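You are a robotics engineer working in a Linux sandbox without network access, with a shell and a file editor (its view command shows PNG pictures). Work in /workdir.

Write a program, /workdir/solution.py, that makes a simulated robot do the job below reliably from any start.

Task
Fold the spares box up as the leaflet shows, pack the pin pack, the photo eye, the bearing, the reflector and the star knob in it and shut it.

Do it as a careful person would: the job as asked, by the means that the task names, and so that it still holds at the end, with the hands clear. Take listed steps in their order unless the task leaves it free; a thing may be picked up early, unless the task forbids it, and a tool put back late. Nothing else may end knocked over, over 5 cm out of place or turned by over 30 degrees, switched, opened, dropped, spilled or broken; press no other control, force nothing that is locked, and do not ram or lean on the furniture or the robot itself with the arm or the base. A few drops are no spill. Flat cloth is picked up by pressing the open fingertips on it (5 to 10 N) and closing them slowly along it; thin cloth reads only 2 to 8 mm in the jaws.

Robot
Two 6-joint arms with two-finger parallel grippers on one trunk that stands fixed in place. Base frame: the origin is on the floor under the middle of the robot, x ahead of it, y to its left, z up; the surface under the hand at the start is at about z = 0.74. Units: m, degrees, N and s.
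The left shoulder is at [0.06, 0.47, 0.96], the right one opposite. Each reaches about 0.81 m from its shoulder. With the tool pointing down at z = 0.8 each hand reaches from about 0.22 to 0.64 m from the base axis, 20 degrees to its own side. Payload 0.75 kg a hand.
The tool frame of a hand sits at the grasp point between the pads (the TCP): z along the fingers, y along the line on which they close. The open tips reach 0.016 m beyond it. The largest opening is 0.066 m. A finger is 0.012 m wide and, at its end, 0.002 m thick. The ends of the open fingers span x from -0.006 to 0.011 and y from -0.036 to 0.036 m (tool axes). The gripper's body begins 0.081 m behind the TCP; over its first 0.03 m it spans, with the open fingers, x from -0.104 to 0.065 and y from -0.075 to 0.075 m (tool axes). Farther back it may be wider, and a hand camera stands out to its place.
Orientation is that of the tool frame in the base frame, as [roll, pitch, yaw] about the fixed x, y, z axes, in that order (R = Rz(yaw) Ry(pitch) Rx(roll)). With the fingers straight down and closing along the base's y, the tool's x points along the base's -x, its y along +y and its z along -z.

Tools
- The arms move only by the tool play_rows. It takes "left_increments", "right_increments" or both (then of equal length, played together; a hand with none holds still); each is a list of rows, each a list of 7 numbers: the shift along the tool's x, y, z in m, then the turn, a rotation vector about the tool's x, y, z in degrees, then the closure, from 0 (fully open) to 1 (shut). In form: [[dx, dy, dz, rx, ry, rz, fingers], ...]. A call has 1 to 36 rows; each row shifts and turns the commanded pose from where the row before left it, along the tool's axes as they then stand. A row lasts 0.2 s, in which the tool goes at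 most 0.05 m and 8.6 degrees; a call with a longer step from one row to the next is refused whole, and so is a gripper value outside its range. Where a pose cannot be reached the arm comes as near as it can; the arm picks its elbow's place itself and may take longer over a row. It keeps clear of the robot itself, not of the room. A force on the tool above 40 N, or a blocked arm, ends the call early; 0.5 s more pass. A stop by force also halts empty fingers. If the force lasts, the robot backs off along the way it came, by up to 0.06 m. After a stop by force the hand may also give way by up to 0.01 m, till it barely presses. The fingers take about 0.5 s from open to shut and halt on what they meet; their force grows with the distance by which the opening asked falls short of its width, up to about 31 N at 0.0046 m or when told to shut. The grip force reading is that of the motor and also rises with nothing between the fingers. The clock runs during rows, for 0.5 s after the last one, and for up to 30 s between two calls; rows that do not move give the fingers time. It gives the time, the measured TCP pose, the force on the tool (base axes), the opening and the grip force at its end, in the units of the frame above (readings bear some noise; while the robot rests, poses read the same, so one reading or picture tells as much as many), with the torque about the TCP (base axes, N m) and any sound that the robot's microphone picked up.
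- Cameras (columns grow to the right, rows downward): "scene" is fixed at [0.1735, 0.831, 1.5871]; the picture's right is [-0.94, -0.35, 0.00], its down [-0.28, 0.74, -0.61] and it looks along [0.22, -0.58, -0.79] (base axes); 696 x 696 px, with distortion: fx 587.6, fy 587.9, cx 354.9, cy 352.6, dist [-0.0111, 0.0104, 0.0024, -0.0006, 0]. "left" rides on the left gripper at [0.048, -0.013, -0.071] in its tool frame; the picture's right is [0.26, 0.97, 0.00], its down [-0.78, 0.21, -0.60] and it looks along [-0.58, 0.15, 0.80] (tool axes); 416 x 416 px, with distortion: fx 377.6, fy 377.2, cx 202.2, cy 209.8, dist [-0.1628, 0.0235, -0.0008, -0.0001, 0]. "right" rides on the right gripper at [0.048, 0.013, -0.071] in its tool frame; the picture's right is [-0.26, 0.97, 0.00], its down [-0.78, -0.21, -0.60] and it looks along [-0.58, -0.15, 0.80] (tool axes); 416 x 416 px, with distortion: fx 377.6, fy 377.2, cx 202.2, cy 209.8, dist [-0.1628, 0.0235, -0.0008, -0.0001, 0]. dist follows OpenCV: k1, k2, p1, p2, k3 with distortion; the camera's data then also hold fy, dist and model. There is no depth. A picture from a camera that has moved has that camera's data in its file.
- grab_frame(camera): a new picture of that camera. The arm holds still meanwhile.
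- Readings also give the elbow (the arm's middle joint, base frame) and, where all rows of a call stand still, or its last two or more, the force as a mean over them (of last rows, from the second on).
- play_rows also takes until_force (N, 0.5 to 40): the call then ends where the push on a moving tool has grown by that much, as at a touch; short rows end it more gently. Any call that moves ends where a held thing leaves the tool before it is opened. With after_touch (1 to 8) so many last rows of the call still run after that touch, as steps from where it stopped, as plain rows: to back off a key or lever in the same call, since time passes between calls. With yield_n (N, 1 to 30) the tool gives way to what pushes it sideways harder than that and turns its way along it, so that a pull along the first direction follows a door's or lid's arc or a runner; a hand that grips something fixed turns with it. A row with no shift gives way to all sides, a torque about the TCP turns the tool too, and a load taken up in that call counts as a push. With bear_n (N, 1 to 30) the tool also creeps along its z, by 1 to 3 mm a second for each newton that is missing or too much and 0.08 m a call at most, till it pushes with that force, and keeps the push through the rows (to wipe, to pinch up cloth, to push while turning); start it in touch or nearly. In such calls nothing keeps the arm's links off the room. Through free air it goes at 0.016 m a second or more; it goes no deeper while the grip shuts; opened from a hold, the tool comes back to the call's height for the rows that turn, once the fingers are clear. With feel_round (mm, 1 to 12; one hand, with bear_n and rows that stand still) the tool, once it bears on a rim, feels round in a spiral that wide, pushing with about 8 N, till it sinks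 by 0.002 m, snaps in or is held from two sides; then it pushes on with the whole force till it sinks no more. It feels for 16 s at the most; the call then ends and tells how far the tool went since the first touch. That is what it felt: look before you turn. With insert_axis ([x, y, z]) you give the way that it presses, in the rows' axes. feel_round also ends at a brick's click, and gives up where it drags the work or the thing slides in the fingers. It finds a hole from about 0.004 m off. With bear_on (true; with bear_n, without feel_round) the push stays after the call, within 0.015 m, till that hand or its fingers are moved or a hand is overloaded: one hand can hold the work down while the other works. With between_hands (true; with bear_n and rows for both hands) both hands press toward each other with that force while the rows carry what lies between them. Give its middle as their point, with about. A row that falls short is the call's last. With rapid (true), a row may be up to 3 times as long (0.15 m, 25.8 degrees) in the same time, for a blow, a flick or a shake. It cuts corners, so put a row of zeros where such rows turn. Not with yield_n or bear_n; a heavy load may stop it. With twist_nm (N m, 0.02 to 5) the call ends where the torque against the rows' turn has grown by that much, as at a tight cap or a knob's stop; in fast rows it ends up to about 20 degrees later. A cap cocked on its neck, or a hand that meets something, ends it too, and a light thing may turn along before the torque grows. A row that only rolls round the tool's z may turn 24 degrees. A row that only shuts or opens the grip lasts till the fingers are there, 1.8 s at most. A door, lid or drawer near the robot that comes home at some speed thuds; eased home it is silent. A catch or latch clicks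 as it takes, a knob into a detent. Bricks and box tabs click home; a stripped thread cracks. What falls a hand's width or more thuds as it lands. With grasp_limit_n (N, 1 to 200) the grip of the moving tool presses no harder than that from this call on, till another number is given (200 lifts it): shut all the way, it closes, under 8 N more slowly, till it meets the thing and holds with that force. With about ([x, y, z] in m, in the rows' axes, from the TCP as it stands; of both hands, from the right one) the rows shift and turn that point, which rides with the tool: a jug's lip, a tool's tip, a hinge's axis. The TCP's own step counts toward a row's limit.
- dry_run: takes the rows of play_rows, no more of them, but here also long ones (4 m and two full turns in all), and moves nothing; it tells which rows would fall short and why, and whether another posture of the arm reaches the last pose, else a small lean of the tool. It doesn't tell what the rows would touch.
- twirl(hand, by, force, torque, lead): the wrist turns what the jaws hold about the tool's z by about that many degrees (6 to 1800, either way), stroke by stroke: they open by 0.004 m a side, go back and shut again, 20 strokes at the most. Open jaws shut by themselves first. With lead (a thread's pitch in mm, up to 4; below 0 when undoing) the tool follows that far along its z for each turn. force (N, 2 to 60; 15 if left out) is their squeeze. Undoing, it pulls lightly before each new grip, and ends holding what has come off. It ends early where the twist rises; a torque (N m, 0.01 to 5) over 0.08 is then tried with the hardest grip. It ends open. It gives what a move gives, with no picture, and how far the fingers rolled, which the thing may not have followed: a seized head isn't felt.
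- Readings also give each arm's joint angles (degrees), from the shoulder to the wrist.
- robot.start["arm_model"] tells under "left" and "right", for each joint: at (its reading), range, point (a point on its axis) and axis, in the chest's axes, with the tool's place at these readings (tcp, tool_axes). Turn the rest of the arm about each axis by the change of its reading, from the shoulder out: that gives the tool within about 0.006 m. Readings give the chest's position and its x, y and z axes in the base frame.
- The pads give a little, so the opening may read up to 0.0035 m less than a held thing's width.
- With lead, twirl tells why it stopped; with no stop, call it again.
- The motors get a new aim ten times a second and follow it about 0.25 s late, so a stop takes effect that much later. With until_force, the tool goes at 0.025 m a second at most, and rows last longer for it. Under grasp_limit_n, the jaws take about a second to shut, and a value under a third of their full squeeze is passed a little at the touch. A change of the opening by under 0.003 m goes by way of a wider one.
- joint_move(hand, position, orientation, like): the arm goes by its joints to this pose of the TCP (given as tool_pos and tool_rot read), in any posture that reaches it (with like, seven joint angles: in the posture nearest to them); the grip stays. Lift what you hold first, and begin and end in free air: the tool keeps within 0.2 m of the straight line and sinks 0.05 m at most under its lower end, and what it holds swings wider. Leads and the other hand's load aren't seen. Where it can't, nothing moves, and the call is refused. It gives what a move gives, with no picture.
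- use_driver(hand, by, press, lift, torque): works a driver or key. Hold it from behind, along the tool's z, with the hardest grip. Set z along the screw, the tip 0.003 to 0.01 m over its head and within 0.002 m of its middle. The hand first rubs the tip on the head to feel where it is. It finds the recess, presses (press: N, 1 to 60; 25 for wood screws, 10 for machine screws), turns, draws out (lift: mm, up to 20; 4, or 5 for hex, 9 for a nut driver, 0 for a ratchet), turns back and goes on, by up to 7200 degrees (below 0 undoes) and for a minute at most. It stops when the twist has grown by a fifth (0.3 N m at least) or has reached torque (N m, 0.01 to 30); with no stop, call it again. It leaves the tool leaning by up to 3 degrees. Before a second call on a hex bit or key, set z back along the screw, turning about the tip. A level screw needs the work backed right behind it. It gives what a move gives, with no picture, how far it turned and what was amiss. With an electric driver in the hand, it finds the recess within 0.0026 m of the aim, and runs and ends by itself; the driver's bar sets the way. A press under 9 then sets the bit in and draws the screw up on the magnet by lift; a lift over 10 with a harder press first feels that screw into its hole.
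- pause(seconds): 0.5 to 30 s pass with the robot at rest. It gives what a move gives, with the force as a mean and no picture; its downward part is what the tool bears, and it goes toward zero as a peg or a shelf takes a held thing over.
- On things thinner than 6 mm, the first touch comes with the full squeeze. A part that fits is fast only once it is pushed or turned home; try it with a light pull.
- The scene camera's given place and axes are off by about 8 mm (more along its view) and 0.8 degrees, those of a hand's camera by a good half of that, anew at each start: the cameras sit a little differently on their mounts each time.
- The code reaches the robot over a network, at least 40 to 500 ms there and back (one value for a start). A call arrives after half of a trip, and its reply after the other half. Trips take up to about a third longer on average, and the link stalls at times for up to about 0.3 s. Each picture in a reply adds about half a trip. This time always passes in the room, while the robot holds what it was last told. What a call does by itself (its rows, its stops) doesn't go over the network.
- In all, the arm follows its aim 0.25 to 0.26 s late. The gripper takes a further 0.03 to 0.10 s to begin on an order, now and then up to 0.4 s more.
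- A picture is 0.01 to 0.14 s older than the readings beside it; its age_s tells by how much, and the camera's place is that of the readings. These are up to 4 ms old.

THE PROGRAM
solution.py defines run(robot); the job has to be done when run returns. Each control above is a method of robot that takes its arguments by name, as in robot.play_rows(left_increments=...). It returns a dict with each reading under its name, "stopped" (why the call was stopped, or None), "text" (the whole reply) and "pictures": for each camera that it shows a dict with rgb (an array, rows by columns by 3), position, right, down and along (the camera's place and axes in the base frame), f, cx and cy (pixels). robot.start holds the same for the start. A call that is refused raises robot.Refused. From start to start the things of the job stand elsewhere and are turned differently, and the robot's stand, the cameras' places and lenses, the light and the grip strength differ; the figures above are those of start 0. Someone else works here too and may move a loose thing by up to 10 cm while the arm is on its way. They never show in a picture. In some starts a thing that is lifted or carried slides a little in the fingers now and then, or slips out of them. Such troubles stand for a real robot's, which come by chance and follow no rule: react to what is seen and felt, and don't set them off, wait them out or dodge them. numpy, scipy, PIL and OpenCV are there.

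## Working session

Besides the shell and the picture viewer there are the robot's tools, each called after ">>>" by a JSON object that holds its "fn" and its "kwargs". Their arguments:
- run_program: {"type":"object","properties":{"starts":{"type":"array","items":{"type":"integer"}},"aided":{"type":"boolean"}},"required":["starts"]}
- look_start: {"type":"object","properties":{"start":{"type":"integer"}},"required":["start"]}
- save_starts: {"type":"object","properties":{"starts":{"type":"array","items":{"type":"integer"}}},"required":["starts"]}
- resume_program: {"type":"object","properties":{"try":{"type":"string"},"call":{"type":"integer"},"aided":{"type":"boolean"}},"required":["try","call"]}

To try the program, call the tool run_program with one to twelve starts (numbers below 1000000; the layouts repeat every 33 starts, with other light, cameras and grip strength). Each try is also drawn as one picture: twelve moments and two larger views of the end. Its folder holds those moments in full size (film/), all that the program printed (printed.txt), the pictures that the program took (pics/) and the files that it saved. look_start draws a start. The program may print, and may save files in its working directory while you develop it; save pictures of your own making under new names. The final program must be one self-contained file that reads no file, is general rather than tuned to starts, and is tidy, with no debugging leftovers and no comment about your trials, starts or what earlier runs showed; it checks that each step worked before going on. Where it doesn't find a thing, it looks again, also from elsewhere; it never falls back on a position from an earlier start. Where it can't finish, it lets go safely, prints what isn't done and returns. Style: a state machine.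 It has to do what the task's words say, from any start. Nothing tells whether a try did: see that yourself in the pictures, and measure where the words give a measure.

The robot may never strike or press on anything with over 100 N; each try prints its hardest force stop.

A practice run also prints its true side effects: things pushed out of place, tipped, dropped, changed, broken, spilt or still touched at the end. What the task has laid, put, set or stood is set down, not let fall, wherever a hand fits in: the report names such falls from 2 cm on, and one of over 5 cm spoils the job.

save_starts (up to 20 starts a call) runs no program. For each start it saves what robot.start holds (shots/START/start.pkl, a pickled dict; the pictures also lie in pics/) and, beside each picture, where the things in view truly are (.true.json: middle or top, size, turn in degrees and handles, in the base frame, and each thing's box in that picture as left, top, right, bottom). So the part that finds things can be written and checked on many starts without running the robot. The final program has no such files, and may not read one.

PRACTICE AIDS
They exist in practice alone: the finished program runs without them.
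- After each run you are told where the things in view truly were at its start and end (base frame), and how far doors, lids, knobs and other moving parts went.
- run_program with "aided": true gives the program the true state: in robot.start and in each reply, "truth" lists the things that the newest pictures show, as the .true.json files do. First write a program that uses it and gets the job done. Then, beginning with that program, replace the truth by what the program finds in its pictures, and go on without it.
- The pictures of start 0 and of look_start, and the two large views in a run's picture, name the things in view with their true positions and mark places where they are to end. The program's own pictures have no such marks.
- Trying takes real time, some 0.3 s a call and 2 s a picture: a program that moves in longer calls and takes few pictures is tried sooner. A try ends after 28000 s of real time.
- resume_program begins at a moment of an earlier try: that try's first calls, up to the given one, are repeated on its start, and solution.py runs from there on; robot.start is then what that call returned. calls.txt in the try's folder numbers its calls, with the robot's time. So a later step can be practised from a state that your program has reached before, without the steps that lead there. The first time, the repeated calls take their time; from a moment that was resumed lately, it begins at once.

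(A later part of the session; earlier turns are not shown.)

```bash
cd /workdir && cat lib/x_dev.py dev/v3.py mk tmp/fall; ls tmp dev
```

```text
import pickle, sys, time, traceback
ASSIST=False
LIMIT={'roll_front':3,'crease_lid':20,'fold_back_ears':6,'raise_back':6,'pack':14}; SKIP=set()
np.set_printoptions(precision=1,suppress=True,linewidth=200)
TN={'left side':'side-','right side':'side+','left front ear':'front ear-','right front ear':'front ear+','left back ear':'back ear-','right back ear':'back ear+','front wall':'front','wall top':'top','inner wall':'inner','back wall':'back','lid':'lid','left lid wing':'wing-','right lid wing':'wing+','lid flap':'flap'}
PARTN=('pin pack','photo eye','bearing','reflector','star knob')
KINDS=('Belief','Arm','Table','Part','Job')
def freeze(o,memo):
    if type(o).__name__ in KINDS:
        if id(o) not in memo:
            memo[id(o)]=d={'__kind':type(o).__name__}
            d.update({k:freeze(v,memo) for k,v in o.__dict__.items() if k not in('robot','readings')})
        return memo[id(o)]
    if type(o) is dict: return {k:freeze(v,memo) for k,v in o.items()}
    if type(o) in(list,tuple): return type(o)(freeze(v,memo) for v in o)
    return o
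def thaw(o,memo):
    if type(o) is dict and '__kind' in o:
        if id(o) not in memo:
            C=globals()[o['__kind']]; memo[id(o)]=x=C.__new__(C)
            x.__dict__.update({k:thaw(v,memo) for k,v in o.items() if k!='__kind'})
        return memo[id(o)]
    if type(o) is dict: return {k:thaw(v,memo) for k,v in o.items()}
    if type(o) in(list,tuple): return type(o)(thaw(v,memo) for v in o)
    return o
def slim(r): return {k:v for k,v in r.items() if k not in('pictures','truth','arm_model')}
LOG=open('log.txt','w')
def say(*a,loud=False):
    print(*a,file=LOG,flush=True)
    if loud: _print(*a)
_print=print
class Spy:
    def __init__(s,robot): s.r=robot; s.start=robot.start; s.Refused=robot.Refused; s.log=[]; s.parts={}; s.last=robot.start; s.fold=dict.fromkeys(CREASES,0.0); s.box=None; s.n=0; s.note(robot.start); s.job=None; s.seen={}; s.calls=[]
    def note(s,r):
        for t in r.get('truth',[]):
            if t['name'] in PARTN: s.parts[t['name']]=t
            if t['name']=='spares box': s.box=t
            elif t['name'][11:] in TN: s.fold[TN[t['name'][11:]]]=t['now']; getattr(s,'seen',{})[TN[t['name'][11:]]]=s.n
    def __getattr__(s,name):
        if name=='seen': raise AttributeError
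        def call(**kw):
            r=getattr(s.r,name)(**kw); s.n+=1
            if name=='grab_frame':
                s.note(r); c=kw['camera']; pic=dict(r['pictures'][c]); pic['png']=cv2.imencode('.png',pic.pop('rgb'))[1].tobytes()
                s.log.append(dict(tag=s.job.state,cam=c,pic=pic,n=s.n,last=slim(s.last),truth={t['name']:t for t in r.get('truth',[])},fold=dict(s.fold),belief=freeze(s.job.belief.copy(),{}),unsure=dict(s.job.unsure)))
            else:
                s.last=r; fr=sys._getframe(1); names=[]
                while fr and len(names)<4: names.append(fr.f_code.co_name); fr=fr.f_back
                s.calls.append(dict(n=s.n,who=names,kw=kw,r=slim(r),cmd={h:(a.p,a.R,a.gap,a.push) for h,a in s.job.arm.items()},off={h:s.job.belief.offsets(h) for h in HANDS},box=(s.job.box.p,s.job.box.R)))
                for l in r['text'].split('\n'):
                    if l and not l.startswith(('time:','left_','right_','chest','stops so')) and 'joints allow' not in l: say(f'   MSG#{s.n}',l[:130])
            return r
        return call
def truth_line(g):
    s=g.robot; b=g.box
    if not s.box: return ''
    d=from_metres(s.box['centre'])-b.p
    return f"err{d[:2]} {wrap(s.box['yaw']-b.yaw):.1f} "+' '.join(f'{k}={b.fold[k]:.0f}({a:.0f})' for k,a in s.fold.items() if abs(a-b.fold[k])>3.5 and s.seen.get(k,-9)>s.n-3)
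def spy_on(C,name,after=None,before=None):
    f=getattr(C,name)
    def g(self,*a,**k):
        if before: before(self,*a,**k)
        r=f(self,*a,**k)
        if after: after(self,r,*a,**k)
        return r
    setattr(C,name,g)
def believed(g,belief,views):
    say(f"  #{g.robot.n} look {'+'.join(v.camera[0] for v in views)} {belief.matched.sum()}/{belief.missed.sum()} {truth_line(g)}",' '.join(f'->{k}={belief.box.fold[k]:.0f}' for k in g._u))
def assist(g):
    s=g.robot
    for k,a in s.fold.items():
        if s.seen.get(k,-9)>s.n-2 and abs(a-g.box.fold[k])>15:
            say(f'  WRONG {k} {g.box.fold[k]:.0f}->{a:.0f}')
            if ASSIST: g.belief.expect_fold(k,a,2)
spy_on(Bench,'believe',after=lambda g,r,b,v:(believed(g,b,v),assist(g)),before=lambda g,b,v:setattr(g,'_u',[k for o in g.unsure.values() for k in o[0]]))
def fitted(g,r,*a,**k):
    if r.agreement()<0.55: say(f'  #{g.robot.n} poor fit {r.matched.sum()}/{r.missed.sum()}')
spy_on(Bench,'best_fit',after=fitted)
for nm in ('stow','take'): spy_on(Handler,nm,before=lambda g,*a,nm=nm:say(f' #{g.robot.n} {nm}',a[0].name,a[0].p[:2],*([a[1].hand,np.array(a[1][2:]),*a[2:]] if nm!='shift' else [])))
for nm in ('carry','drag'): spy_on(Handler,nm,before=lambda g,a,nm=nm:say(f' #{g.robot.n} {nm} from',g.box.p[:2],round(g.box.yaw),'to',getattr(a,'p',a)[:2]))
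spy_on(Folder,'work',before=lambda g,c,*a:say(f' #{g.robot.n} work {c.name} {c.fold:.0f} along{c.along} pitch{c.pitch} at',g.box.p[:2],round(g.box.yaw)))
for nm in ('turn_ear','sweep','roll','straddle_front','lift_lid','push_up','lean_lid','tuck'): spy_on(Folder,nm,before=lambda g,*a,nm=nm:say(f' #{g.robot.n} {nm}',*a))
spy_on(Rig,'insist',after=lambda g,r,h,*a:say('   insist',h,r,g.arm[h].push))
def spotted(p,r,view,reach):
    s=SPY[0]; t=s.parts.get(p.name)
    if view.camera!='scene' or not r or not t or np.linalg.norm((from_metres(t['centre'])-p.p)[:2])>12: say(f'   spot {p.name} {view.camera[0]} {r}',*([p.p[:2],'err',(from_metres(t['centre'])-p.p)[:2],round(wrap(t['yaw']-p.yaw,180)) if p.period else '',f"z{t['centre'][2]*1000-740:.0f} tilt{t['tilt']}"] if t and p.p is not None else []))
spy_on(Part,'spot',after=spotted)
SPY=[]
def print(*a,**k):
    if k: return _print(*a,**k)
    say(f'#{SPY[0].n}',*[str(x).replace('Trouble while ','').split('; the comm')[0][:110] for x in a],loud=True)
def stepping(g):
    s=g.robot
    pickle.dump(dict(job=freeze(g,{}),readings=slim(g.readings),n=s.n,fold=s.fold,box=s.box,parts=s.parts),open(f'ck_{s.n}.pkl','wb'))
    tag='recover' if g.shaken else g.state
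    if tag!=getattr(s,'tag_'): say(f"#{s.n} t={g.readings['time']:.0f} [{time.time()-T0:.0f}s cpu {time.process_time()-C0:.0f}] {tag}",loud=False); s.tag_=tag
    if not g.shaken and g.visits[g.state]>=LIMIT.get(g.state,99) and g.state in SKIP:
        say(f'#{s.n} SKIP {g.state}',loud=True); g.state=list(g.STATES)[list(g.STATES).index(g.state)+1]
        for h in HANDS: g.let_go(h)
    if STOP and g.state==STOP and not g.shaken: raise KeyboardInterrupt
spy_on(Job,'step',before=stepping)
def run(robot):
    global T0,C0
    T0=time.time(); C0=time.process_time(); spy=Spy(robot); spy.tag_=None; SPY[:]=[spy]
    if RESUME:
        import base64; st=min((pickle.loads(base64.b64decode(r)) for r in RESUME.split()),key=lambda st:abs(st['readings']['time']-robot.start['time'])/100+np.linalg.norm(np.subtract(st['readings']['left_tool_pos'],robot.start['left_tool_pos']))+np.linalg.norm(np.subtract(st['readings']['right_tool_pos'],robot.start['right_tool_pos']))); say('resumed',st['n'],st['readings']['time'],robot.start['time']); g=thaw(st['job'],{}); g.robot=spy; g.readings=st['readings']; spy.fold,spy.box,spy.n,spy.parts=st['fold'],st['box'],st['n'],st['parts']
        for old,new in zip(g.parts,spare_parts()): old.__dict__.update({k:v for k,v in new.__dict__.items() if k not in('p','yaw','packed')})
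    else: g=Job(spy)
    spy.job=g
    import os; say('cwd',os.getcwd(),sys.argv)
    if 'variant' in globals(): say('variant',variant(g),loud=True)
    try: main(g) if 'main' in globals() else g.run()
    except KeyboardInterrupt: pass
    except Exception: say(traceback.format_exc()[-1500:],loud=True)
    finally:
        say(f"END #{spy.n} t={g.readings['time']:.0f} real {time.time()-T0:.0f}s cpu {time.process_time()-C0:.0f}s",g.state,dict(g.visits),loud=True)
        pickle.dump(spy.log,open('log.pkl','wb')); pickle.dump(spy.calls,open('calls.pkl','wb'))

MOST_TROUBLES=8
SKIP=set()
for k,v in {'roll_front':4,'crease_lid':32,'fold_back_ears':6,'raise_back':6,'pack':16,'shut':3,'fold_front_ears':14}.items(): Job.STATES[k]=(Job.STATES[k][0],v)
import random
FG,FT,TT=16.5,1.5,0.4
def pick(g,c,*a):
    global FG,FT,TT,PIN_FORCE
    FG,PIN_FORCE,FT,TT=16.5,20.0,1.5,0.4
    if not c.fold:
        r=random.SystemRandom(); (FG,PIN_FORCE),FT,TT=r.choice([(12.5,20.0),(16.5,20.0),(21.0,25.0)]),r.choice([1.5,4.6]),r.choice([0.4,0.12])
        say('   knack',FG,FT,TT)
spy_on(Folder,'work',before=pick)
#!/bin/bash
# mk [-s STOPSTATE] [-r NNN_startS/ck_N] [-e dev/eX.py] | mk final
cd /workdir
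if [ "$1" = final ]; then cat lib/[a-w]_*.py > solution.py; python -c "import ast;ast.parse(open('solution.py').read())"; exit; fi
S=None; R=; E=/dev/null
while getopts "s:r:e:" o; do case $o in s) S="'$OPTARG'";; r) R=$OPTARG;; e) E=$OPTARG;; esac; done
cat lib/[a-w]_*.py lib/x_dev.py $E > solution.py; echo "STOP=$S" >> solution.py
if [ -n "$R" ]; then echo "RESUME='$(for r in ${R//,/ }; do base64 -w0 runs/$r.pkl; echo -n ' '; done)'" >> solution.py; else echo "RESUME=None" >> solution.py; fi
python -c "import ast;ast.parse(open('solution.py').read())"
#!/bin/bash
cd /workdir; L=${@:-$(seq 0 32)}; echo $L | tr ' ' '\n' | OMP_NUM_THREADS=1 OPENBLAS_NUM_THREADS=1 xargs -P2 -n3 python tmp/fake.py 2>&1 | sort -n | cut -c1-260
dev:
base.py
e1.py
e10.py
e11.py
e12.py
e13.py
e14.py
e15.py
e16.py
e17.py
e18.py
e19.py
e2.py
e20.py
e21.py
e22.py
e23.py
e24.py
e25.py
e26.py
e27.py
e28.py
e29.py
e3.py
e30.py
e31.py
e32.py
e33.py
e4.py
e5.py
e6.py
e7.py
e8.py
e9.py
kin.py
prim.py
v1.py
v2.py
v3.py

tmp:
a.png
calls.py
crops.py
d1.py
d2.py
dbg.py
fake.py
fall
flaps.py
folds.py
fresh.py
geo.py
grips.py
h1.pkl
h1.py
h2.py
h3.py
h4.py
h5.py
h6.py
hues.py
id.py
id2.py
id3.py
id4.py
knack.py
lay.py
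ld.py
lg.py
m.png
mk_spots.py
mont.py
mount.py
ov.py
pc.py
pinz.py
plan.png
plan.py
q2.py
rect.py
relook.py
sheet0.png
sheet18.png
sheet27.png
sheet9.png
show.py
sides.py
stops.py
survey.py
t2.py
t3.py
t4.py
t_base.py
t_course.py
t_ear.py
t_ear2.py
t_find.py
t_find2.py
t_knob.py
t_parts.py
t_spot.py
t_spots.py
t_stock.py
t_stock2.py
t_tab.py
templ.npy
templ.py
tips.py
tips2.py
top.py
tucks.py
```

```bash
cd /workdir && cat tmp/fake.py tmp/lg.py tmp/relook.py tmp/tips.py tmp/mount.py /tmp/ed1.py; ls runs | tail -30
```

```text
"""dry run of solution.py with an ideal robot and ideal perception. usage: fake.py START..."""
import pickle,sys,copy,numpy as np,json,os,time
from scipy.spatial.transform import Rotation as Ro
class Fake:
    class Refused(Exception): pass
    def __init__(s,n):
        s.start=pickle.load(open(f'/workdir/shots/{n}/start.pkl','rb')); s.r={k:v for k,v in s.start.items() if k not in('pictures','arm_model')}
        s.truth={t['name']:t for t in json.load(open(f'/workdir/shots/{n}/pics/000_scene.true.json'))['things']}; s.rows=0; s.pics=0; s.min={'left':2,'right':2}; s.worst=99
        s.seat={}
        for h in('left','right'):
            R=s.R(h); P=s.start['pictures'][h]; s.seat[h]={k:R.T@(np.array(P[k])-(np.array(s.r[h+'_tool_pos']) if k=='position' else 0)) for k in('position','right','down','along')}
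    def R(s,h): return Ro.from_euler('xyz',s.r[h+'_tool_rot'],degrees=True).as_matrix()
    def out(s): return dict(s.r,stopped=None,text='',pictures={})
    def play_rows(s,**kw):
        for h in('left','right'):
            for row in kw.get(h+'_increments',[]):
                assert np.all(np.isfinite(row))
                R=s.R(h); s.r[h+'_tool_pos']=list(np.array(s.r[h+'_tool_pos'])+R@row[:3]); s.r[h+'_tool_rot']=list(Ro.from_matrix(R@Ro.from_rotvec(row[3:6],degrees=True).as_matrix()).as_euler('xyz',degrees=True)); s.r[h+'_opening']=max(s.min[h]/1000,0.066*(1-row[6])); s.rows+=1; s.r['time']+=0.2
            if h+'_increments' in kw:
                a=G['SPY'][0].job.arm[h]; p,R=G['forward'](h,a.goal); s.r[h+'_tool_pos']=G['to_metres'](p-16*R[:,2]); s.r[h+'_tool_rot']=list(Ro.from_matrix(R).as_euler('xyz',degrees=True))
        s.r['left_wrist_torque']=s.r['right_wrist_torque']=[0,0,0]; s.r['left_finger_force']=s.r['right_finger_force']=10
        return s.out()
    def pause(s,**kw): return s.out()
    def grab_frame(s,camera):
        P=dict(s.start['pictures'][camera]); s.pics+=1; P['rgb']=P['rgb'][:8,:8]
        if camera!='scene':
            R=s.R(camera)
            for k,v in s.seat[camera].items(): P[k]=list(R@v+(np.array(s.r[camera+'_tool_pos']) if k=='position' else 0))
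        return dict(s.out(),pictures={camera:P})
if __name__=='__main__':
    os.makedirs('/tmp/f',exist_ok=True); os.chdir('/tmp/f'); G={}; exec(compile(open('/workdir/solution.py').read(),'solution.py','exec'),G)
    def fit(s,v,w=0): s.matched=np.full(15,100); s.missed=np.zeros(15,int); return s
    G['Belief'].fit=fit; G['Belief'].fit_fingertips=lambda s,v,o:True; G['Belief'].take_in=lambda *a:None; G['search_box']=lambda v,b,y:[b]; G['Part'].spot=lambda s,v,r:True
    J=G['Job']; fm=G['from_metres']
    def stock(g):
        if g.box_found: return
        t=f.truth['spares box']; g.belief.expect_box(fm(t['centre']),t['yaw']); g.box_found=True
        if n in (0,5,14):
            g.table.right={0:-310,5:-338,14:-216}[n]
            if n: T=g.table; T.front=np.array([(620 if n==5 else 720,y,0) for y in (range(-30,480,16) if n==5 else range(270,750,16))],float); T.leaflet=np.concatenate([T.front+(0.3*z,0,z) for z in range(0,330,25)])
        for p in g.parts:
            t=f.truth.get(p.name,{'centre':[.33,-.2,0],'yaw':0}); p.p=fm(t['centre'])*(1,1,0); p.yaw=t['yaw']
        if JIT:
            global rng; rng=np.random.default_rng(JIT*100+n); g.belief.expect_box(g.box.p+rng.normal(0,10,3),g.box.yaw+rng.normal(0,4)); hull=G['hull_of'](G['box_cloud'](g.box))
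            for p in g.parts:
                for _ in range(50):
                    q=p.p+rng.normal(0,25,3)*(1,1,0); yw=p.yaw+rng.normal(0,15); pts=p.points(q,yw); ob=g.obstacles(box=False,without=p)
                    if g.table.margin(pts).min()>20 and G['outside'](hull,pts).min()>15 and np.linalg.norm(ob[:,None,:2]-pts[:,:2],axis=2).min()>30 and np.linalg.norm(q[:2]-(60,-470))<max(650,np.linalg.norm(p.p[:2]-(60,-470))): p.p,p.yaw=q,yw; break
    JIT=int(os.environ.get('JIT',0))
    J.take_stock=stock
    take=J.take
    def take2(g,part,gr): f.min[gr.hand]=part.width; return take(g,part,gr)
    J.take=take2; sd=J.set_down
    def sd2(g,h,*a): sd(g,h,*a); f.min[h]=2; G['say']('   down',a[0])
    J.set_down=sd2; roll=J.roll; J.roll=lambda g:(roll(g),setattr(g,'clicks',2))
    G['MOST_TROUBLES']=5; G['ASSIST']=False
    for n in map(int,sys.argv[1:]):
        os.system(f'rm -rf /tmp/f/{n}; mkdir -p /tmp/f/{n}'); os.chdir(f'/tmp/f/{n}')
        f=Fake(n); G['LOG']=open(f'/tmp/f/log{n}.txt','w'); out=[]; G['_print']=lambda *a,**k:print(*a,**k) if k else out.append(' '.join(map(str,a)))
        G['run'](f); L=open(f'/tmp/f/log{n}.txt').read()
        print(n,'rows',f.rows,'pics',f.pics,'shifts',L.count(' take ')-L.count(' stow '),'carry',L.count(' carry '),'drag',L.count(' drag '),' | '.join(dict.fromkeys(o.split(' ',1)[1][:400] if 'END' not in o else o.split('real')[0] for o in out if 'folded, packed' not in o and 'Not done' not in o)),flush=True)
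import sys,pickle,numpy as np,os,glob,builtins
os.makedirs('/tmp/g',exist_ok=True); os.chdir('/tmp/g')
src=''.join(open(f).read() for f in sorted(glob.glob('/workdir/lib/[a-w]_*.py')))
exec(compile(src,'lib','exec'))
_dev=open('/workdir/lib/x_dev.py').read(); exec(_dev[_dev.index('TN='):_dev.index('def slim')])
np.set_printoptions(precision=1,suppress=True,linewidth=200)
def log(run): return pickle.load(open(f'/workdir/runs/{run}/log.pkl','rb'))
def rgb(e): return cv2.imdecode(np.frombuffer(e['pic']['png'],np.uint8),1)
def belief(e): return thaw(e['belief'],{})
def view(e,b=None):
    b=b or belief(e); return b.adopt(View(e['cam'],dict(e['pic'],rgb=rgb(e))))
def ck(run,n):
    st=pickle.load(open(f'/workdir/runs/{run}/ck_{n}.pkl','rb')); g=thaw(st['job'],{}); g.readings=st['readings']; return g
def sheet(ims,cols=4,size=416,name='m'):
    ims=[cv2.resize(i,(size,size),interpolation=cv2.INTER_AREA if len(i)>size else cv2.INTER_CUBIC) for i in ims]; ims+=[ims[0]*0]*(-len(ims)%cols)
    cv2.imwrite(f'/workdir/tmp/{name}.png',np.vstack([np.hstack(ims[i:i+cols]) for i in range(0,len(ims),cols)])[...,::-1])
def label(im,t): im=np.ascontiguousarray(im); cv2.putText(im,str(t),(4,int(len(im)/22)),0,len(im)/800,(255,255,0),1+len(im)//600); return im
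def crop(e,r=150):
    im=rgb(e)
    if e['cam']!='scene': return im
    b=belief(e); v=view(e,b); u=np.clip(v.project(b.box.at(0,60)).astype(int),r,696-r); return v.rgb[u[1]-r:u[1]+r,u[0]-r:u[0]+r]
"""relook.py RUN [from to]: refits the logged looks from the logged priors"""
exec(open('/workdir/tmp/lg.py').read())
import time
def groups(L):
    G=[]
    for e in L:
        if G and G[-1][-1]['n']==e['n']-1 and e['cam']!=G[-1][-1]['cam'] and len(G[-1])<2: G[-1].append(e)
        else: G.append([e])
    return G
def conv(u):
    if OLD or not u or isinstance(next(iter(u.values()))[0],dict): return u
    r={k:[{k:a} for a in v] for k,v in u.items() if k not in('front','top') and not(k=='inner' and 'front' in u)}
    if 'front' in u: r['f']=[dict(zip(('front','top','inner'),o)) for o in ((89,80,99),(50,50,47),(51,31,69),(45,5,20),(25,3,15),(3,0,12))]
    return r
OLD=os.environ.get('OLD')
if OLD: exec(compile(''.join(open(f).read() for f in sorted(glob.glob('/workdir/lib_063/[a-w]_*.py'))),'lib','exec'))
def refit(grp,shift=5):
    g=Bench.__new__(Bench); g.belief=belief(grp[0]); g.unsure=conv(grp[0]['unsure']); views=[]
    for e in grp:
        v=view(e,g.belief); views.append(v)
        g.readings=e['last']; g.arm={h:Arm(g,h) for h in HANDS}; g.mask(v)
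    g.belief.expect_box(shift=shift,turn=shift/2.5); g.belief.loosen_folds(1.0)
    b=g.best_fit(g.belief,views)
    for v in views: b.place(v)
    return b,views
def overlay(b,v,size=520):
    rim=visible_rim(b.box,v); uv=rim.uv; off,found,hid=find_borders(v,rim,3) if len(uv) else ([],[],[])
    im=v.rgb; o=np.zeros(2)
    if v.camera=='scene': u=np.clip(v.project(b.box.at(0,60)).astype(int),150,546); o=u-150; im=im[o[1]:o[1]+300,o[0]:o[0]+300]
    k=size/len(im); im=cv2.resize(im,(size,size),interpolation=cv2.INTER_CUBIC)
    for q,d,f,h in zip(uv,off,found,hid): cv2.circle(im,tuple(((q-o+.5)*k).astype(int)),1,(0,255,0) if f and abs(d)<1.5 else (0,0,255) if h else (255,0,0),-1)
    return im
if __name__=='__main__':
  for run in sys.argv[1].split(','):
    L=log(run); lo,hi=map(int,sys.argv[2:4]) if len(sys.argv)>2 else (19,9999); ims=[]
    for grp in groups(L):
        e=grp[-1]
        if not lo<=e['n']<=hi: continue
        t=time.process_time(); b,views=refit(grp); seen={TN[k[11:]] for x in grp for k in x['truth'] if k[11:] in TN}
        bad=' '.join(f"{k}={b.box.fold[k]:.0f}({a:.0f},was {belief(grp[0]).box.fold[k]:.0f}; {b.matched[NAMES.index(k)]}/{b.missed[NAMES.index(k)]})" for k,a in e['fold'].items() if abs(a-b.box.fold[k])>5 and k in seen)
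        if bad or len(sys.argv)>2: print(run[-7:],e['n'],'+'.join(x['cam'][0] for x in grp),f'{b.matched.sum()}/{b.missed.sum()} {time.process_time()-t:.1f}s',bad)
        if len(sys.argv)>4: ims+=[label(overlay(b,v),e['n']) for v in views]
    if ims: sheet(ims,cols=min(3,len(ims)),size=520)
exec(open('/workdir/tmp/lg.py').read())
ims=[]
for run in sys.argv[2:]:
    L=[e for e in log(run) if e['cam']==sys.argv[1] and e['last'][e['cam']+'_opening']>0.063]
    for e in (L[0],L[len(L)//2]):
        b=belief(L[-1]); v=view(e,b); p,R=v.chain[2:]; m=-MIRROR[v.camera]; op=e['last'][e['cam']+'_opening']*1000
        im=v.rgb.copy()
        for uv in v.project(np.array([p + R @ vec(7.5, side * m * (op / 2 + 1), 0) for side in (-1, 1)])): cv2.circle(im,tuple(uv.round().astype(int)),2,(0,255,0),-1)
        ims.append(label(im,f"{run[-2:]} {e['n']}"))
sheet(ims,cols=4)
exec(open('/workdir/tmp/lg.py').read())
for run in sys.argv[1:]:
    L=log(run); b=belief(L[-1]); o=''
    for h in HANDS:
        s=np.sqrt(np.diag(b.P)); o+=f" {h[0]} mount {b.x[MOUNT[h]]} sd {s[MOUNT[h]][:3]} off {b.x[OFFSET[h]]}"
    print(run[-2:],o)
import re
def sub(path, old, new, count=1):
    s=open(path).read()
    assert s.count(old)>=1, (path, old[:60])
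    assert count!=1 or s.count(old)==1, (path, 'many', old[:60])
    open(path,'w').write(s.replace(old,new))
063_start3
063_start4
063_start6
063_start8
064_start3
065_start10
066_start17
066_start20
066_start25
066_start26
066_start29
066_start30
066_start32
066_start33
066_start34
066_start38
066_start48
066_start49
067_start35
067_start36
067_start37
067_start39
067_start40
067_start41
067_start42
067_start43
067_start44
067_start45
067_start46
067_start47
```

```bash
cd /workdir && cat lib/a_geo.py lib/b_box.py lib/f_fold.py lib/g_find.py
```

```text
import copy
import re
from collections import Counter, namedtuple
from itertools import product

import cv2
import numpy as np
from scipy.spatial.transform import Rotation

# Lengths are in millimetres and angles in degrees; heights count from the table top.
TABLE_HEIGHT = 740.0
X, Y, Z = np.eye(3)


# ---------------------------------------------------------------- geometry

def vec(*values):
    return np.array(values, float)


def unit(v):
    return np.asarray(v, float) / np.linalg.norm(v)


def rot(v):
    """The rotation matrix of a rotation vector."""
    return cv2.Rodrigues(np.radians(np.asarray(v, float)))[0]


def rotvec(R):
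    return Rotation.from_matrix(R).as_rotvec(degrees=True)


def heading(a):
    return vec(np.cos(np.radians(a)), np.sin(np.radians(a)), 0)


def bearing(v):
    return np.degrees(np.arctan2(v[1], v[0]))


def wrap(a, period=360):
    return (a + period / 2) % period - period / 2


def sin(a):
    return np.sin(np.radians(a))


def cos(a):
    return np.cos(np.radians(a))


def from_metres(p):
    return np.array(p, float) * 1000 - TABLE_HEIGHT * Z


def to_metres(p):
    return [float(v) for v in (p + TABLE_HEIGHT * Z) / 1000]


def tool(yaw, lean=0, towards=0):
    """Fingers down with the hand camera looking towards the heading yaw; the tips then swing by lean towards a heading."""
    return rot(-lean * heading(towards + 90)) @ rot(yaw * Z) @ np.diag([-1., 1, -1])


# ---------------------------------------------------------------- arm kinematics (poses are those of the fingertips)

HANDS = ('left', 'right')
OTHER = {'left': 'right', 'right': 'left'}
MIRROR = {'left': -1, 'right': 1}
SHOULDER = {'left': vec(60, 470, 220), 'right': vec(60, -470, 220)}
UPPER_ARM, FOREARM, HAND_LENGTH, BEND = 305.9, 300.0, 215.7, 11.31
TIP_BEYOND_TCP = 16.0


def chain(hand, q):
    """Points on the six joint axes, the axes, and the pose of the fingertips."""
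    m = MIRROR[hand]
    waist = rot(m * q[0] * Z)
    fore = waist @ rot((q[1] + q[2]) * Y)
    rolled = fore @ rot(m * q[3] * Z)
    R = rolled @ rot(q[4] * Y) @ rot(m * q[5] * Z)
    elbow = SHOULDER[hand] + UPPER_ARM * (waist @ rot((q[1] + BEND) * Y))[:, 2]
    wrist = elbow + FOREARM * fore[:, 2]
    points = np.array([SHOULDER[hand], SHOULDER[hand], elbow, wrist, wrist, wrist])
    axes = np.array([m * Z, waist[:, 1], waist[:, 1], m * fore[:, 2], rolled[:, 1], m * R[:, 2]])
    return points, axes, wrist + HAND_LENGTH * R[:, 2], R


def forward(hand, q):
    return chain(hand, q)[2:]


def jacobian(hand, q):
    """Shift of the tips (mm) and turn of the hand (degrees) for one degree of each joint."""
    points, axes, p, _ = chain(hand, q)
    return np.radians(np.cross(axes, p - points)).T, axes.T


def inverse(hand, p, R):
    """The six joint angles of a pose, or None where the arm is too short or too long."""
    m = MIRROR[hand]
    w = p - HAND_LENGTH * R[:, 2] - SHOULDER[hand]
    d = np.linalg.norm(w)
    if not 10 < d < UPPER_ARM + FOREARM - 0.1:
        return None
    slope = np.degrees(np.arccos(w[2] / d))
    a = slope - np.degrees(np.arccos((UPPER_ARM ** 2 + d * d - FOREARM ** 2) / (2 * UPPER_ARM * d)))
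    b = slope + np.degrees(np.arccos((FOREARM ** 2 + d * d - UPPER_ARM ** 2) / (2 * FOREARM * d)))
    M = (rot(bearing(w) * Z) @ rot(b * Y)).T @ R
    return vec(m * bearing(w), a - BEND, b - a + BEND, m * bearing(M[:, 2]),
               np.degrees(np.arccos(np.clip(M[2, 2], -1, 1))), m * bearing([-M[2, 0], M[2, 1]]))


def room(hand, p, R):
    """How many degrees a pose leaves before the nearest joint limit or straight joint (below 0: out of reach)."""
    q = inverse(hand, p, R)
    if q is None:
        return -10 - abs(np.linalg.norm(p - HAND_LENGTH * R[:, 2] - SHOULDER[hand]) - UPPER_ARM - FOREARM)
    return min((q - vec(-175, -104, 20, -175, 6, -175)).min(), (vec(175, 70, 178, 175, 126, 175) - q).min())


def stoop(hand, p, R):
    """A margin for how far the upper arm can still sink from a reachable pose; it may stall a little short of its limit."""
    return 2 * (66 - inverse(hand, p, R)[1])


BODY_FRONT, BODY_TOP, PLATFORM_EDGE, LINK_RADIUS = 177.0, 185.0, 157.0, 35.0
CORNERS = np.array(list(product((0, 1), repeat=3)))


def hand_blocks(gap):
    """Blocks (lowest and highest corner, in tool axes from the fingertips) that hold the fingers, gripper and camera."""
    half = gap / 2
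    return np.array([((-6, -half - 8, -14), (11, half + 8, 0)), ((-8, -half - 19, -40), (11, half + 19, -14)),
                     ((-12, -0.6 * half - 30, -97), (12, 0.6 * half + 30, -40)), ((-25, -75, -135), (25, 75, -97)),
                     ((-104, -27, -150), (-25, 27, -100)), ((25, -32, -110), (65, 32, -73)), ((-35, -35, -230), (35, 35, -135))])


def block_corners(blocks, p, R):
    return p + (blocks[:, :1] + CORNERS * (blocks[:, 1:] - blocks[:, :1])) @ R.T


def distance_to_line(points, start, end):
    way = end - start
    along = np.clip((points - start) @ way / (way @ way), 0, 1)
    return np.linalg.norm(points - start - along[..., None] * way, axis=-1)


def clearance(hand, p, R, blocks, cloud):
    """How far a reachable pose keeps hand and forearm from a cloud of points, the robot's body and the table."""
    corners = block_corners(blocks, p, R)
    body = np.maximum(corners[..., 0] - BODY_FRONT, corners[..., 2] - BODY_TOP).min()
    local = ((cloud - p) @ R)[:, None]
    things = np.linalg.norm(np.maximum(0, np.maximum(blocks[:, 0] - local, local - blocks[:, 1])), axis=2).min()
    elbow, wrist = chain(hand, inverse(hand, p, R))[0][2:4]
    return min(body, corners[3:7, :, 2].min(), things - 3, distance_to_line(cloud, elbow, wrist).min() - LINK_RADIUS)


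# ---------------------------------------------------------------- the box

CARD = 3.0


def both_ways(half):
    """An outline from its half on the +x side."""
    return half + [(-x, y) for x, y in reversed(half)]


def box_panels():
    """Each panel of the flat blank: its parent, a point of its crease, the way out from the crease, its outline.

    The base is centred on the origin and +y points to the lid. Names end in + or - by their side of the x axis.
    """
    panels = {
        'base': (None, (0, 0), (0, 0), both_ways([(86.5, -79), (86.5, 79)])),
        'front': ('base', (0, -79), (0, -1), both_ways([(87.2, -126.3), (87.2, -84), (86, -79)])),
        'top': ('front', (0, -124), (0, -1), both_ways([(83.3, -131), (83.3, -124)])),
        'inner': ('top', (0, -131), (0, -1), both_ways([(80.2, -175), (83.5, -131)])),
        'back': ('base', (0, 79), (0, 1), both_ways([(85.7, 79), (85.7, 124)])),
        'lid': ('back', (0, 124), (0, 1), both_ways([(82.5, 124), (82.5, 272.5)])),
        'flap': ('lid', (0, 272.5), (0, 1), both_ways([(77, 272.5), (65.5, 310)])),
    }
    paired = {
        'side': ('base', (86.5, 0), (1, 0), [(86.5, -76), (131.5, -76), (131.5, 76), (86.5, 76)]),
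        'front ear': ('side', (109, -76), (0, -1), [(88.5, -136), (119.5, -136), (129.5, -115), (129.5, -76), (88.5, -76)]),
        'back ear': ('side', (109, 76), (0, 1), [(88.5, 76), (129.5, 76), (129.5, 109), (119, 129), (88.5, 129)]),
        'wing': ('lid', (82.5, 200), (1, 0), [(82.5, 130), (94, 135), (103, 145), (119, 172), (119, 252), (82.5, 267)]),
    }
    for sign, mark in ((1, '+'), (-1, '-')):
        for name, (parent, at, out, outline) in paired.items():
            panels[name + mark] = (parent + mark if parent in paired else parent, (sign * at[0], at[1]),
                                   (sign * out[0], out[1]), [(sign * x, y) for x, y in outline][::sign])
    return panels


PANELS = box_panels()
NAMES = list(PANELS)
CREASES = NAMES[1:]


def carried_by(name):
    """The creases between the base and a panel."""
    return [] if name == 'base' else [name] + carried_by(PANELS[name][0])


class Box:
    """Where the box stands (p: the middle of the base's underside, R: its axes) and how far each crease is folded."""

    def __init__(self, p, R, fold=None):
        self.p, self.R = np.array(p, float), np.array(R, float)
        self.fold = {**dict.fromkeys(CREASES, 0.0), **(fold or {})}

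    def but(self, fold=None):
        return Box(self.p, self.R, {**self.fold, **(fold or {})})

    @property
    def yaw(self):
        return bearing(self.R[:, 0])

    def at(self, x, y, z=0):
        return self.p + self.R @ vec(x, y, z)

    def local(self, point):
        return (point - self.p) @ self.R

    def frames(self):
        """For each panel the turn and shift that take the flat blank's middle plane to its place."""
        frames = {'base': (self.R, self.at(0, 0, CARD / 2))}
        for name in CREASES:
            parent, at, out, _ = PANELS[name]
            R, t = frames[parent]
            turn = rot(self.fold[name] * vec(out[1], -out[0], 0))
            at = vec(*at, 0)
            frames[name] = R @ turn, t + R @ (at - turn @ at)
        return frames

    def on(self, name, x, y, z=0):
        """A point of the flat blank (z from its middle plane) as it now lies with its panel."""
        R, t = self.frames()[name]
        return t + R @ vec(x, y, z)


# ---------------------------------------------------------------- folding a flap that lies on the table, with one hand

class Crease:
    """The upright plane across a crease whose parent panel lies on the table: u points outwards, z up.

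    The inner finger stands on the parent and the outer finger works the flap. Roll swings the tips outwards.
    """

    def __init__(self, box, hand, name, along, pitch, lifted):
        self.hand, self.name, self.along, self.pitch, self.lifted = hand, name, along, pitch, lifted
        self.follow(box)
        facing = bearing(self.origin - SHOULDER[hand])
        self.side = 1 if abs(wrap(self.heading - 90 - facing)) < 90 else -1

    def follow(self, box):
        """Takes place and fold from the box. The inner wall and the narrow wall top before it count as one flap.

        Small folds are hard to see, so they go by whether the flap has been felt to lift.
        """
        parent, at, out, _ = PANELS['top' if self.name == 'inner' else self.name]
        self.length = (np.subtract(PANELS[self.name][3], at) @ out).max()
        self.fold = box.fold[self.name] if box.fold[self.name] > (20 if self.lifted else 30) else 10.0 * self.lifted
        self.origin = box.on(parent, *(at + self.along * vec(-out[1], out[0]))) * (1, 1, 0)
        self.heading = bearing(box.R @ vec(*out, 0))

    def point(self, u, z):
        return self.origin + u * heading(self.heading) + z * Z

    def axes(self, roll):
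        return tool(self.heading - 90 * self.side, roll, self.heading) @ rot(self.pitch * max(0, roll) / 42 * Y)

    def force(self, inwards, down):
        return -inwards * heading(self.heading) - down * Z

    def inner(self, u, z, roll, width, gap=None, push=None):
        """The waypoint that puts the inner finger's tip at (u, z)."""
        tip = self.point(u + width / 2 * cos(roll), z + width / 2 * sin(roll))
        return to(tip, self.axes(roll), width if gap is None else gap, push)

    def skin(self, fold):
        """(u, z) of the edge of the flap's outer face."""
        return vec(self.length * cos(fold) + CARD / 2 * sin(fold), CARD / 2 + self.length * sin(fold) - CARD / 2 * cos(fold))

    def stance(self, most):
        """How far inside the crease the inner finger can stand with the outer one just clear of the flap."""
        return min(WIDEST - 2.5 - self.skin(self.fold)[0], most)

    def contact(self, inside, fold, roll):
        """The gap at which the outer finger meets the flap, and how far above its tip the flap's edge then is."""
        u, z = self.skin(fold) + (inside, -CARD)
        width, depth = u * cos(roll) + z * sin(roll), z * cos(roll) - u * sin(roll)
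        if fold - roll > 90:
            width = (inside * sin(fold) + CARD / 2) / sin(fold - roll)
        return width, depth

    def rolling(self, inside, fold, roll, rolls):
        """The folds that the flap passes when its edge sticks to the rolling outer finger."""
        folds = np.arange(0.0, 135, 0.25)
        depth = self.contact(inside, fold, roll)[1]
        return [folds[np.argmin([abs(self.contact(inside, f, r)[1] - depth) for f in folds])] for r in rolls]


# ---------------------------------------------------------------- finding things on the table

class Raster:
    """A level grid of points: rows run along x and columns along y."""

    def __init__(self, low, high, step, z=0.0):
        self.low, self.step, self.z = np.array(low[:2], float), step, z
        x, y = np.meshgrid(*[np.arange(low[k], high[k] + step / 2, step) for k in (0, 1)], indexing='ij')
        self.points = np.stack([x, y, np.full_like(x, z)], -1)

    def of(self, view, image):
        """An image as it falls on the grid; 0 outside the picture."""
        uv = view.project(self.points)
        values = sample(image, uv)
        values[~view.inside(uv, 1)] = 0
        return values

    def shadow(self, view, solids):
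        """The cells that convex solids cover as the camera sees them."""
        mask = np.zeros(self.points.shape[:2], np.uint8)
        for solid in solids:
            cells = (view.at_height(view.project(solid), self.z)[:, :2] - self.low) / self.step
            cv2.fillConvexPoly(mask, cv2.convexHull(np.round(cells[:, ::-1] * 8).astype(np.int32)), 1, cv2.LINE_8, 3)
        return mask.astype(np.float32)


def around(p, radius, step, z=0.0):
    radius = step * np.ceil(radius / step)
    return Raster(p - radius, p + radius, step, z)


def peak_of(scores, raster):
    """The highest score, and its place to a fraction of a cell."""
    i, j = np.unravel_index(scores.argmax(), scores.shape)
    p = raster.points[i, j].copy()
    if 0 < i < scores.shape[0] - 1 and 0 < j < scores.shape[1] - 1:
        for axis, (a, b, c) in enumerate((scores[i - 1:i + 2, j], scores[i, j - 1:j + 2])):
            p[axis] += raster.step * (a - c) / min(2 * (a - 2 * b + c), -1e-9)
    return float(scores[i, j]), p * (1, 1, 0)


def search_box(view, box, yaws):
    """Where the box, folded as it is, covers most card and least else in a picture: the best boxes first."""
    area = Raster((-150, -600), (1000, 1000), 5)
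    tan, seen = area.of(view, view.tan), area.of(view, 1 - view.hidden)
    middle = (np.abs(area.points[..., 0] - 430) < 200) & (np.abs(area.points[..., 1] - 200) < 450) & (seen > 0.5)
    if middle.sum() < 100:
        return []
    limit = np.percentile(tan[middle], [8, 95]).mean()
    card = (np.clip((tan - limit) / 0.03, -1, 1) * seen - 0.05 * (1 - seen)).astype(np.float32)
    found = []
    for yaw in yaws:
        frames = Box(box.p, rot(yaw * Z), box.fold).frames()
        sheets = [np.c_[outline, np.zeros(len(outline))] @ frames[name][0].T + frames[name][1] for name, outline in SHEETS]
        shape = around(box.p, 340, 5).shadow(view, sheets)
        found.append((*peak_of(cv2.filter2D(card, -1, shape, borderType=cv2.BORDER_CONSTANT), area), yaw))
    peaks = [f for k, f in enumerate(found) if f[0] >= max(found[k - 1][0], found[(k + 1) % len(found)][0])]
    return [Box(p, rot(yaw * Z), box.fold) for _, p, yaw in sorted(peaks, key=lambda f: -f[0])]


class Table:
    """The table's near edge and right end, and the leaflet that stands on it, from a scene picture."""

    def __init__(self, view):
        area = Raster((130, -520), (900, 800), 2)
        colour = np.log(cv2.GaussianBlur(area.of(view, view.soft), (0, 0), 1.2) + 20)
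        seen = cv2.erode(area.of(view, 1 + 0 * view.hidden), disc(6)) > 0.5
        x, y = area.points[:, 0, 0], area.points[0, :, 1]
        span = (y > -200) & (y < 550)
        self.near = self.edge(colour[:, span], seen[:, span], x, 320, 295)
        span = (x > self.near + 20) & (x < 650)
        self.right = self.edge(colour[span].swapaxes(0, 1), seen[span].T, y, -170, -210)
        light = colour.min(2)
        middle = np.ix_((x > 330) & (x < 520), (y > -200) & (y < 550))
        smooth = cv2.connectedComponents((cv2.morphologyEx(light, cv2.MORPH_GRADIENT, disc(2)) < 0.06).astype(np.uint8))[1]
        bare = np.isin(smooth, 1 + np.flatnonzero(np.bincount(smooth[middle].ravel())[1:] > 1000))
        white = (light > np.median(light[middle]) + 0.2) & ~bare & (x[:, None] > 470) & (y > self.right)
        _, labels, stats, _ = cv2.connectedComponentsWithStats(cv2.morphologyEx(white.astype(np.uint8), cv2.MORPH_OPEN, disc(3)))
        sheet = np.isin(labels, 1 + np.flatnonzero(stats[1:, cv2.CC_STAT_AREA] > 1200))
        sheet = cv2.morphologyEx(sheet.astype(np.uint8), cv2.MORPH_CLOSE, disc(30)) > 0
        self.front = np.array([(x[sheet[:, j].argmax()], y[j], 0) for j in range(0, len(y), 8) if sheet[:, j].any()]).reshape(-1, 3)
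        self.leaflet = np.concatenate([self.front + vec(0.3 * z, 0, z) for z in range(0, 330, 25)]
                                      + [self.front + vec(back, 0, 20) for back in range(25, 200, 25)])

    @staticmethod
    def edge(colour, seen, along, start, otherwise):
        """Going down the first axis from a start, the first line that runs right across."""
        change = np.ma.masked_array(colour[4:] - colour[:-4], np.repeat(~seen[2:-2, :, None], 3, 2))
        strength = np.linalg.norm(np.ma.median(change, axis=1).filled(0), axis=1) * (seen[2:-2].mean(1) > 0.2)
        lines = [at for k, at in enumerate(along[2:-2]) if at < start and strength[k] > 0.06
                 and strength[k] >= strength[max(0, k - 3):k + 4].max()]
        if lines:
            return max(lines)
        return min(otherwise, along[seen.mean(1) > 0.3].min() + 20)

    def margin(self, points):
        """How far points lie inside the table's edges."""
        return np.minimum(points[..., 0] - self.near, points[..., 1] - self.right)
```

```bash
cd /workdir && cat lib/c_see.py
```

```text
# ---------------------------------------------------------------- pictures

def sample(image, uv):
    uv = np.asarray(uv, np.float32)
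    flat = uv.reshape(len(uv), -1, 2)
    return cv2.remap(image, flat[..., 0], flat[..., 1], cv2.INTER_LINEAR, borderMode=cv2.BORDER_REPLICATE).reshape(
        uv.shape[:-1] + image.shape[2:])


def disc(radius):
    return cv2.getStructuringElement(cv2.MORPH_ELLIPSE, (2 * radius + 1,) * 2)


class View:
    """A picture freed of distortion, with its camera's place p and axes R (columns: right, down, along)."""

    def __init__(self, camera, picture):
        self.camera = camera
        self.focal = vec(picture['f'], picture.get('fy', picture['f']))
        self.centre = vec(picture['cx'], picture['cy'])
        K = np.array([[self.focal[0], 0, self.centre[0]], [0, self.focal[1], self.centre[1]], [0, 0, 1]])
        self.rgb = cv2.undistort(np.ascontiguousarray(picture['rgb']), K, np.array(picture.get('dist', [0] * 5), float))
        self.size = len(self.rgb)
        u, _, vt = np.linalg.svd(np.array([picture['right'], picture['down'], picture['along']]).T)
        self.p, self.R = from_metres(picture['position']), u @ vt
        self.soft = cv2.GaussianBlur(self.rgb.astype(np.float32), (0, 0), 0.7)
        red, blue = self.soft[..., 0], self.soft[..., 2]
        self.tan = (red - blue) / (red + blue + 120)
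        self.shade = -0.15 * np.log(red + 10)
        dark = ((self.soft.max(2) < 75) & (self.tan < 0.08)).astype(np.uint8)
        thick = 2 if camera == 'scene' else 5
        self.hidden = cv2.dilate(cv2.morphologyEx(dark, cv2.MORPH_OPEN, disc(thick)), disc(thick)).astype(np.float32)
        self.arms = np.zeros_like(self.hidden)

    def project(self, points):
        local = (np.asarray(points) - self.p) @ self.R
        return local[..., :2] / np.maximum(local[..., 2:], 1) * self.focal + self.centre

    def rays(self, uv):
        plane = (np.asarray(uv, float) - self.centre) / self.focal
        return np.concatenate([plane, np.ones_like(plane[..., :1])], -1) @ self.R.T

    def at_height(self, uv, z):
        rays = self.rays(uv)
        return self.p + rays * ((z - self.p[2]) / rays[..., 2:])

    def inside(self, uv, margin=0):
        return np.all((uv > margin) & (uv < self.size - 1 - margin), -1)


# ---------------------------------------------------------------- fitting the box to pictures

TABS = [[(s * 32, -178.5), (s * 61.5, -178.5), (s * 64, -175), (s * 30, -175)][::s] for s in (1, -1)]
SLOTS = [[(s * 29, -75.3), (s * 29, -71.3), (s * 64.7, -71.3), (s * 64.7, -75.3)][::s] for s in (1, -1)]
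SHEETS = [(name, PANELS[name][3]) for name in NAMES] + [('inner', tab) for tab in TABS]


def sides_of(outline):
    """Starting corners, directions, lengths and outward normals of an anticlockwise outline."""
    corners = np.array(outline, float)
    along = np.roll(corners, -1, 0) - corners
    length = np.linalg.norm(along, axis=1)
    along /= length[:, None]
    return corners, along, length, along[:, ::-1] * (1, -1)


def within(outline, xy, margin=0.0):
    corners, _, _, out = sides_of(outline)
    return np.all(xy @ out.T - (corners * out).sum(1) < margin, -1)


def rim_points(spacing=3.0):
    """Points along all panel borders in the flat blank: panel, place, outward normal and whether it is a cut edge."""
    rows = []
    for name, outline in SHEETS + [('base', slot) for slot in SLOTS]:
        for corner, along, length, out in zip(*sides_of(outline)):
            count = int((length - 2) / spacing + 1)
            for t in (np.arange(count) + 0.5) / count * (length - 2) + 1:
                rows.append((NAMES.index(name), *(corner + t * along), *out))
    rows = np.array(rows)
    beyond = rows[:, 1:3] + 0.5 * rows[:, 3:5]
    joined = np.any([within(outline, beyond) for _, outline in SHEETS], 0)
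    cut = ~joined | np.any([within(slot[::-1], beyond) for slot in SLOTS], 0)
    return rows[:, 0].astype(int), np.c_[rows[:, 1:3], 0 * cut], np.c_[rows[:, 3:5], 0 * cut], cut


RIM_PANEL, RIM_POINT, RIM_OUT, RIM_CUT = rim_points()
CARRIES = np.array([[crease in carried_by(name) for crease in CREASES] for name in NAMES])


def card_depth(frames, view, uv):
    """How far along each pixel's ray the first card face lies, and that face's panel (-1 for none)."""
    rays = view.rays(uv)
    depth, panel = np.full(len(uv), np.inf), np.full(len(uv), -1)
    for name, outline in SHEETS:
        R, t = frames[name]
        eye, way = (view.p - t) @ R, rays @ R
        reach = (np.sign(eye[2]) * CARD / 2 - eye[2]) / (way[:, 2] + 1e-9)
        xy = eye[:2] + way[:, :2] * reach[:, None]
        hit = (reach > 0) & (reach < depth) & within(outline, xy, 0.01)
        if name == 'base':
            hit &= ~np.any([within(slot[::-1], xy) for slot in SLOTS], 0)
        depth[hit], panel[hit] = reach[hit], NAMES.index(name)
    return depth, panel


def silhouette(box, view):
    """The pixels that the box covers."""
    uv = np.stack(np.meshgrid(*[np.arange(0, view.size, 4)] * 2), -1)
    covered = card_depth(box.frames(), view, uv.reshape(-1, 2) + 1.5)[1].reshape(uv.shape[:2]) >= 0
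    return cv2.resize(covered.astype(np.float32), view.hidden.shape, interpolation=cv2.INTER_NEAREST)


Rim = namedtuple('Rim', 'points uv across panel shaded')


def visible_rim(box, view):
    """The border points that this view should show: place, pixel, outward pixel normal and panel.

    Most are where tan card ends. At the shaded ones a steep, dark panel ends before level, bright card.
    """
    frames = box.frames()
    turns, shifts = (np.array([frames[name][k] for name in NAMES]) for k in (0, 1))
    R, t = turns[RIM_PANEL], shifts[RIM_PANEL]
    middle, out, normal = t + np.einsum('nij,nj->ni', R, RIM_POINT), np.einsum('nij,nj->ni', R, RIM_OUT), R[:, :, 2]
    face = normal * np.sign(((view.p - middle) * normal).sum(1))[:, None]
    points = middle + face * CARD / 2
    uv = view.project(points)
    depth = (points - view.p) @ view.R[:, 2]
    along = view.project(points + np.cross(normal, out)) - uv
    across = along[:, ::-1] * (1, -1) / (np.linalg.norm(along, axis=1)[:, None] + 1e-9)
    spread = ((view.project(points + out) - uv) * across).sum(1)
    across *= np.sign(spread)[:, None]
    edge_width = ((view.project(points - face * CARD) - uv) * across).sum(1)
    keep = view.inside(uv, 3) & (depth > 30) & (np.abs(spread) > 0.08)
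    points, uv, across, panel, depth, face, edge_width, cut = (
        values[keep] for values in (points, uv, across, RIM_PANEL, depth, face, edge_width, RIM_CUT))
    seen = (card_depth(frames, view, uv - 0.5 * across)[1] == panel) & (card_depth(frames, view, uv - 2.5 * across)[1] >= 0)
    behind, backdrop = card_depth(frames, view, uv + (1.5 + np.maximum(edge_width, 0))[:, None] * across)
    clear = np.isinf(behind) & np.isinf(card_depth(frames, view, uv + 0.5 * across)[0])
    shaded = (backdrop >= 0) & (behind > depth + 6) & (face[:, 2] < 0.4) & (np.abs(turns[backdrop, 2, 2]) > 0.8)
    points[shaded & (edge_width > 0)] -= CARD * face[shaded & (edge_width > 0)]
    keep = seen & (clear | shaded | (cut & (edge_width > 1.5) & (behind > depth + 1.5)))
    return Rim(points[keep], view.project(points[keep]), across[keep], panel[keep], shaded[keep])


def find_borders(view, rim, reach):
    """For each expected border the offset at which the card really ends; also whether it was found or is hidden."""
    uv, reach = rim.uv, np.broadcast_to(reach, len(rim.uv))[:, None]
    steps = np.arange(-np.ceil(reach.max()) - 1.5, reach.max() + 1.6, 0.5)
    line = uv[:, None] + steps[:, None] * rim.across[:, None]
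    level = np.where(rim.shaded[:, None], sample(view.shade, line), sample(view.tan, line))
    drop = level[:, :-4] - level[:, 4:]
    steps, line = steps[2:-2], line[:, 2:-2]
    peak = (drop[:, 1:-1] >= drop[:, :-2]) & (drop[:, 1:-1] > drop[:, 2:]) & (drop[:, 1:-1] > 0.035)
    peak &= (sample(view.hidden, line[:, 1:-1]) < 0.5) & view.inside(line[:, 1:-1], 2) & (np.abs(steps[1:-1]) <= reach)
    score = peak * np.minimum(drop[:, 1:-1], 0.1) * np.exp(-(steps[1:-1] / reach) ** 2 * 2)
    best = score.argmax(1) + 1
    a, b, c = (drop[np.arange(len(uv)), best + k] for k in (-1, 0, 1))
    offset = steps[best] + 0.25 * (a - c) / np.minimum(a - 2 * b + c, -1e-6)
    return offset, score.max(1) > 0, sample(view.hidden, uv) > 0.5


def pixel_slopes(view, points, across):
    """Pixels along each normal for one millimetre of each point's shift."""
    local = (points - view.p) @ view.R
    weighted = across * view.focal
    return np.c_[weighted, -(weighted * local[:, :2]).sum(1) / local[:, 2]] / local[:, 2:] @ view.R.T


def rigid_columns(slopes, points, pivot):
    return np.c_[slopes, np.radians(np.cross(points - pivot, slopes))]


def box_cloud(box):
    """Points along all the borders of the box's panels and across the lid."""
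    frames = box.frames()
    R, t = (np.array([frames[name][k] for name in NAMES])[RIM_PANEL[::4]] for k in (0, 1))
    lid = np.array(list(product(range(-60, 61, 20), range(140, 261, 20), [0]))) @ frames['lid'][0].T + frames['lid'][1]
    return np.r_[t + np.einsum('nij,nj->ni', R, RIM_POINT[::4]), lid]


def hull_of(points):
    return cv2.convexHull(points[:, :2].astype(np.float32))[:, 0].astype(float)


def outside(hull, points):
    """How far points lie outside an anticlockwise convex outline, seen from above."""
    corners, _, _, out = sides_of(hull)
    return (points[..., :2] @ out.T - (corners * out).sum(1)).max(-1)
```

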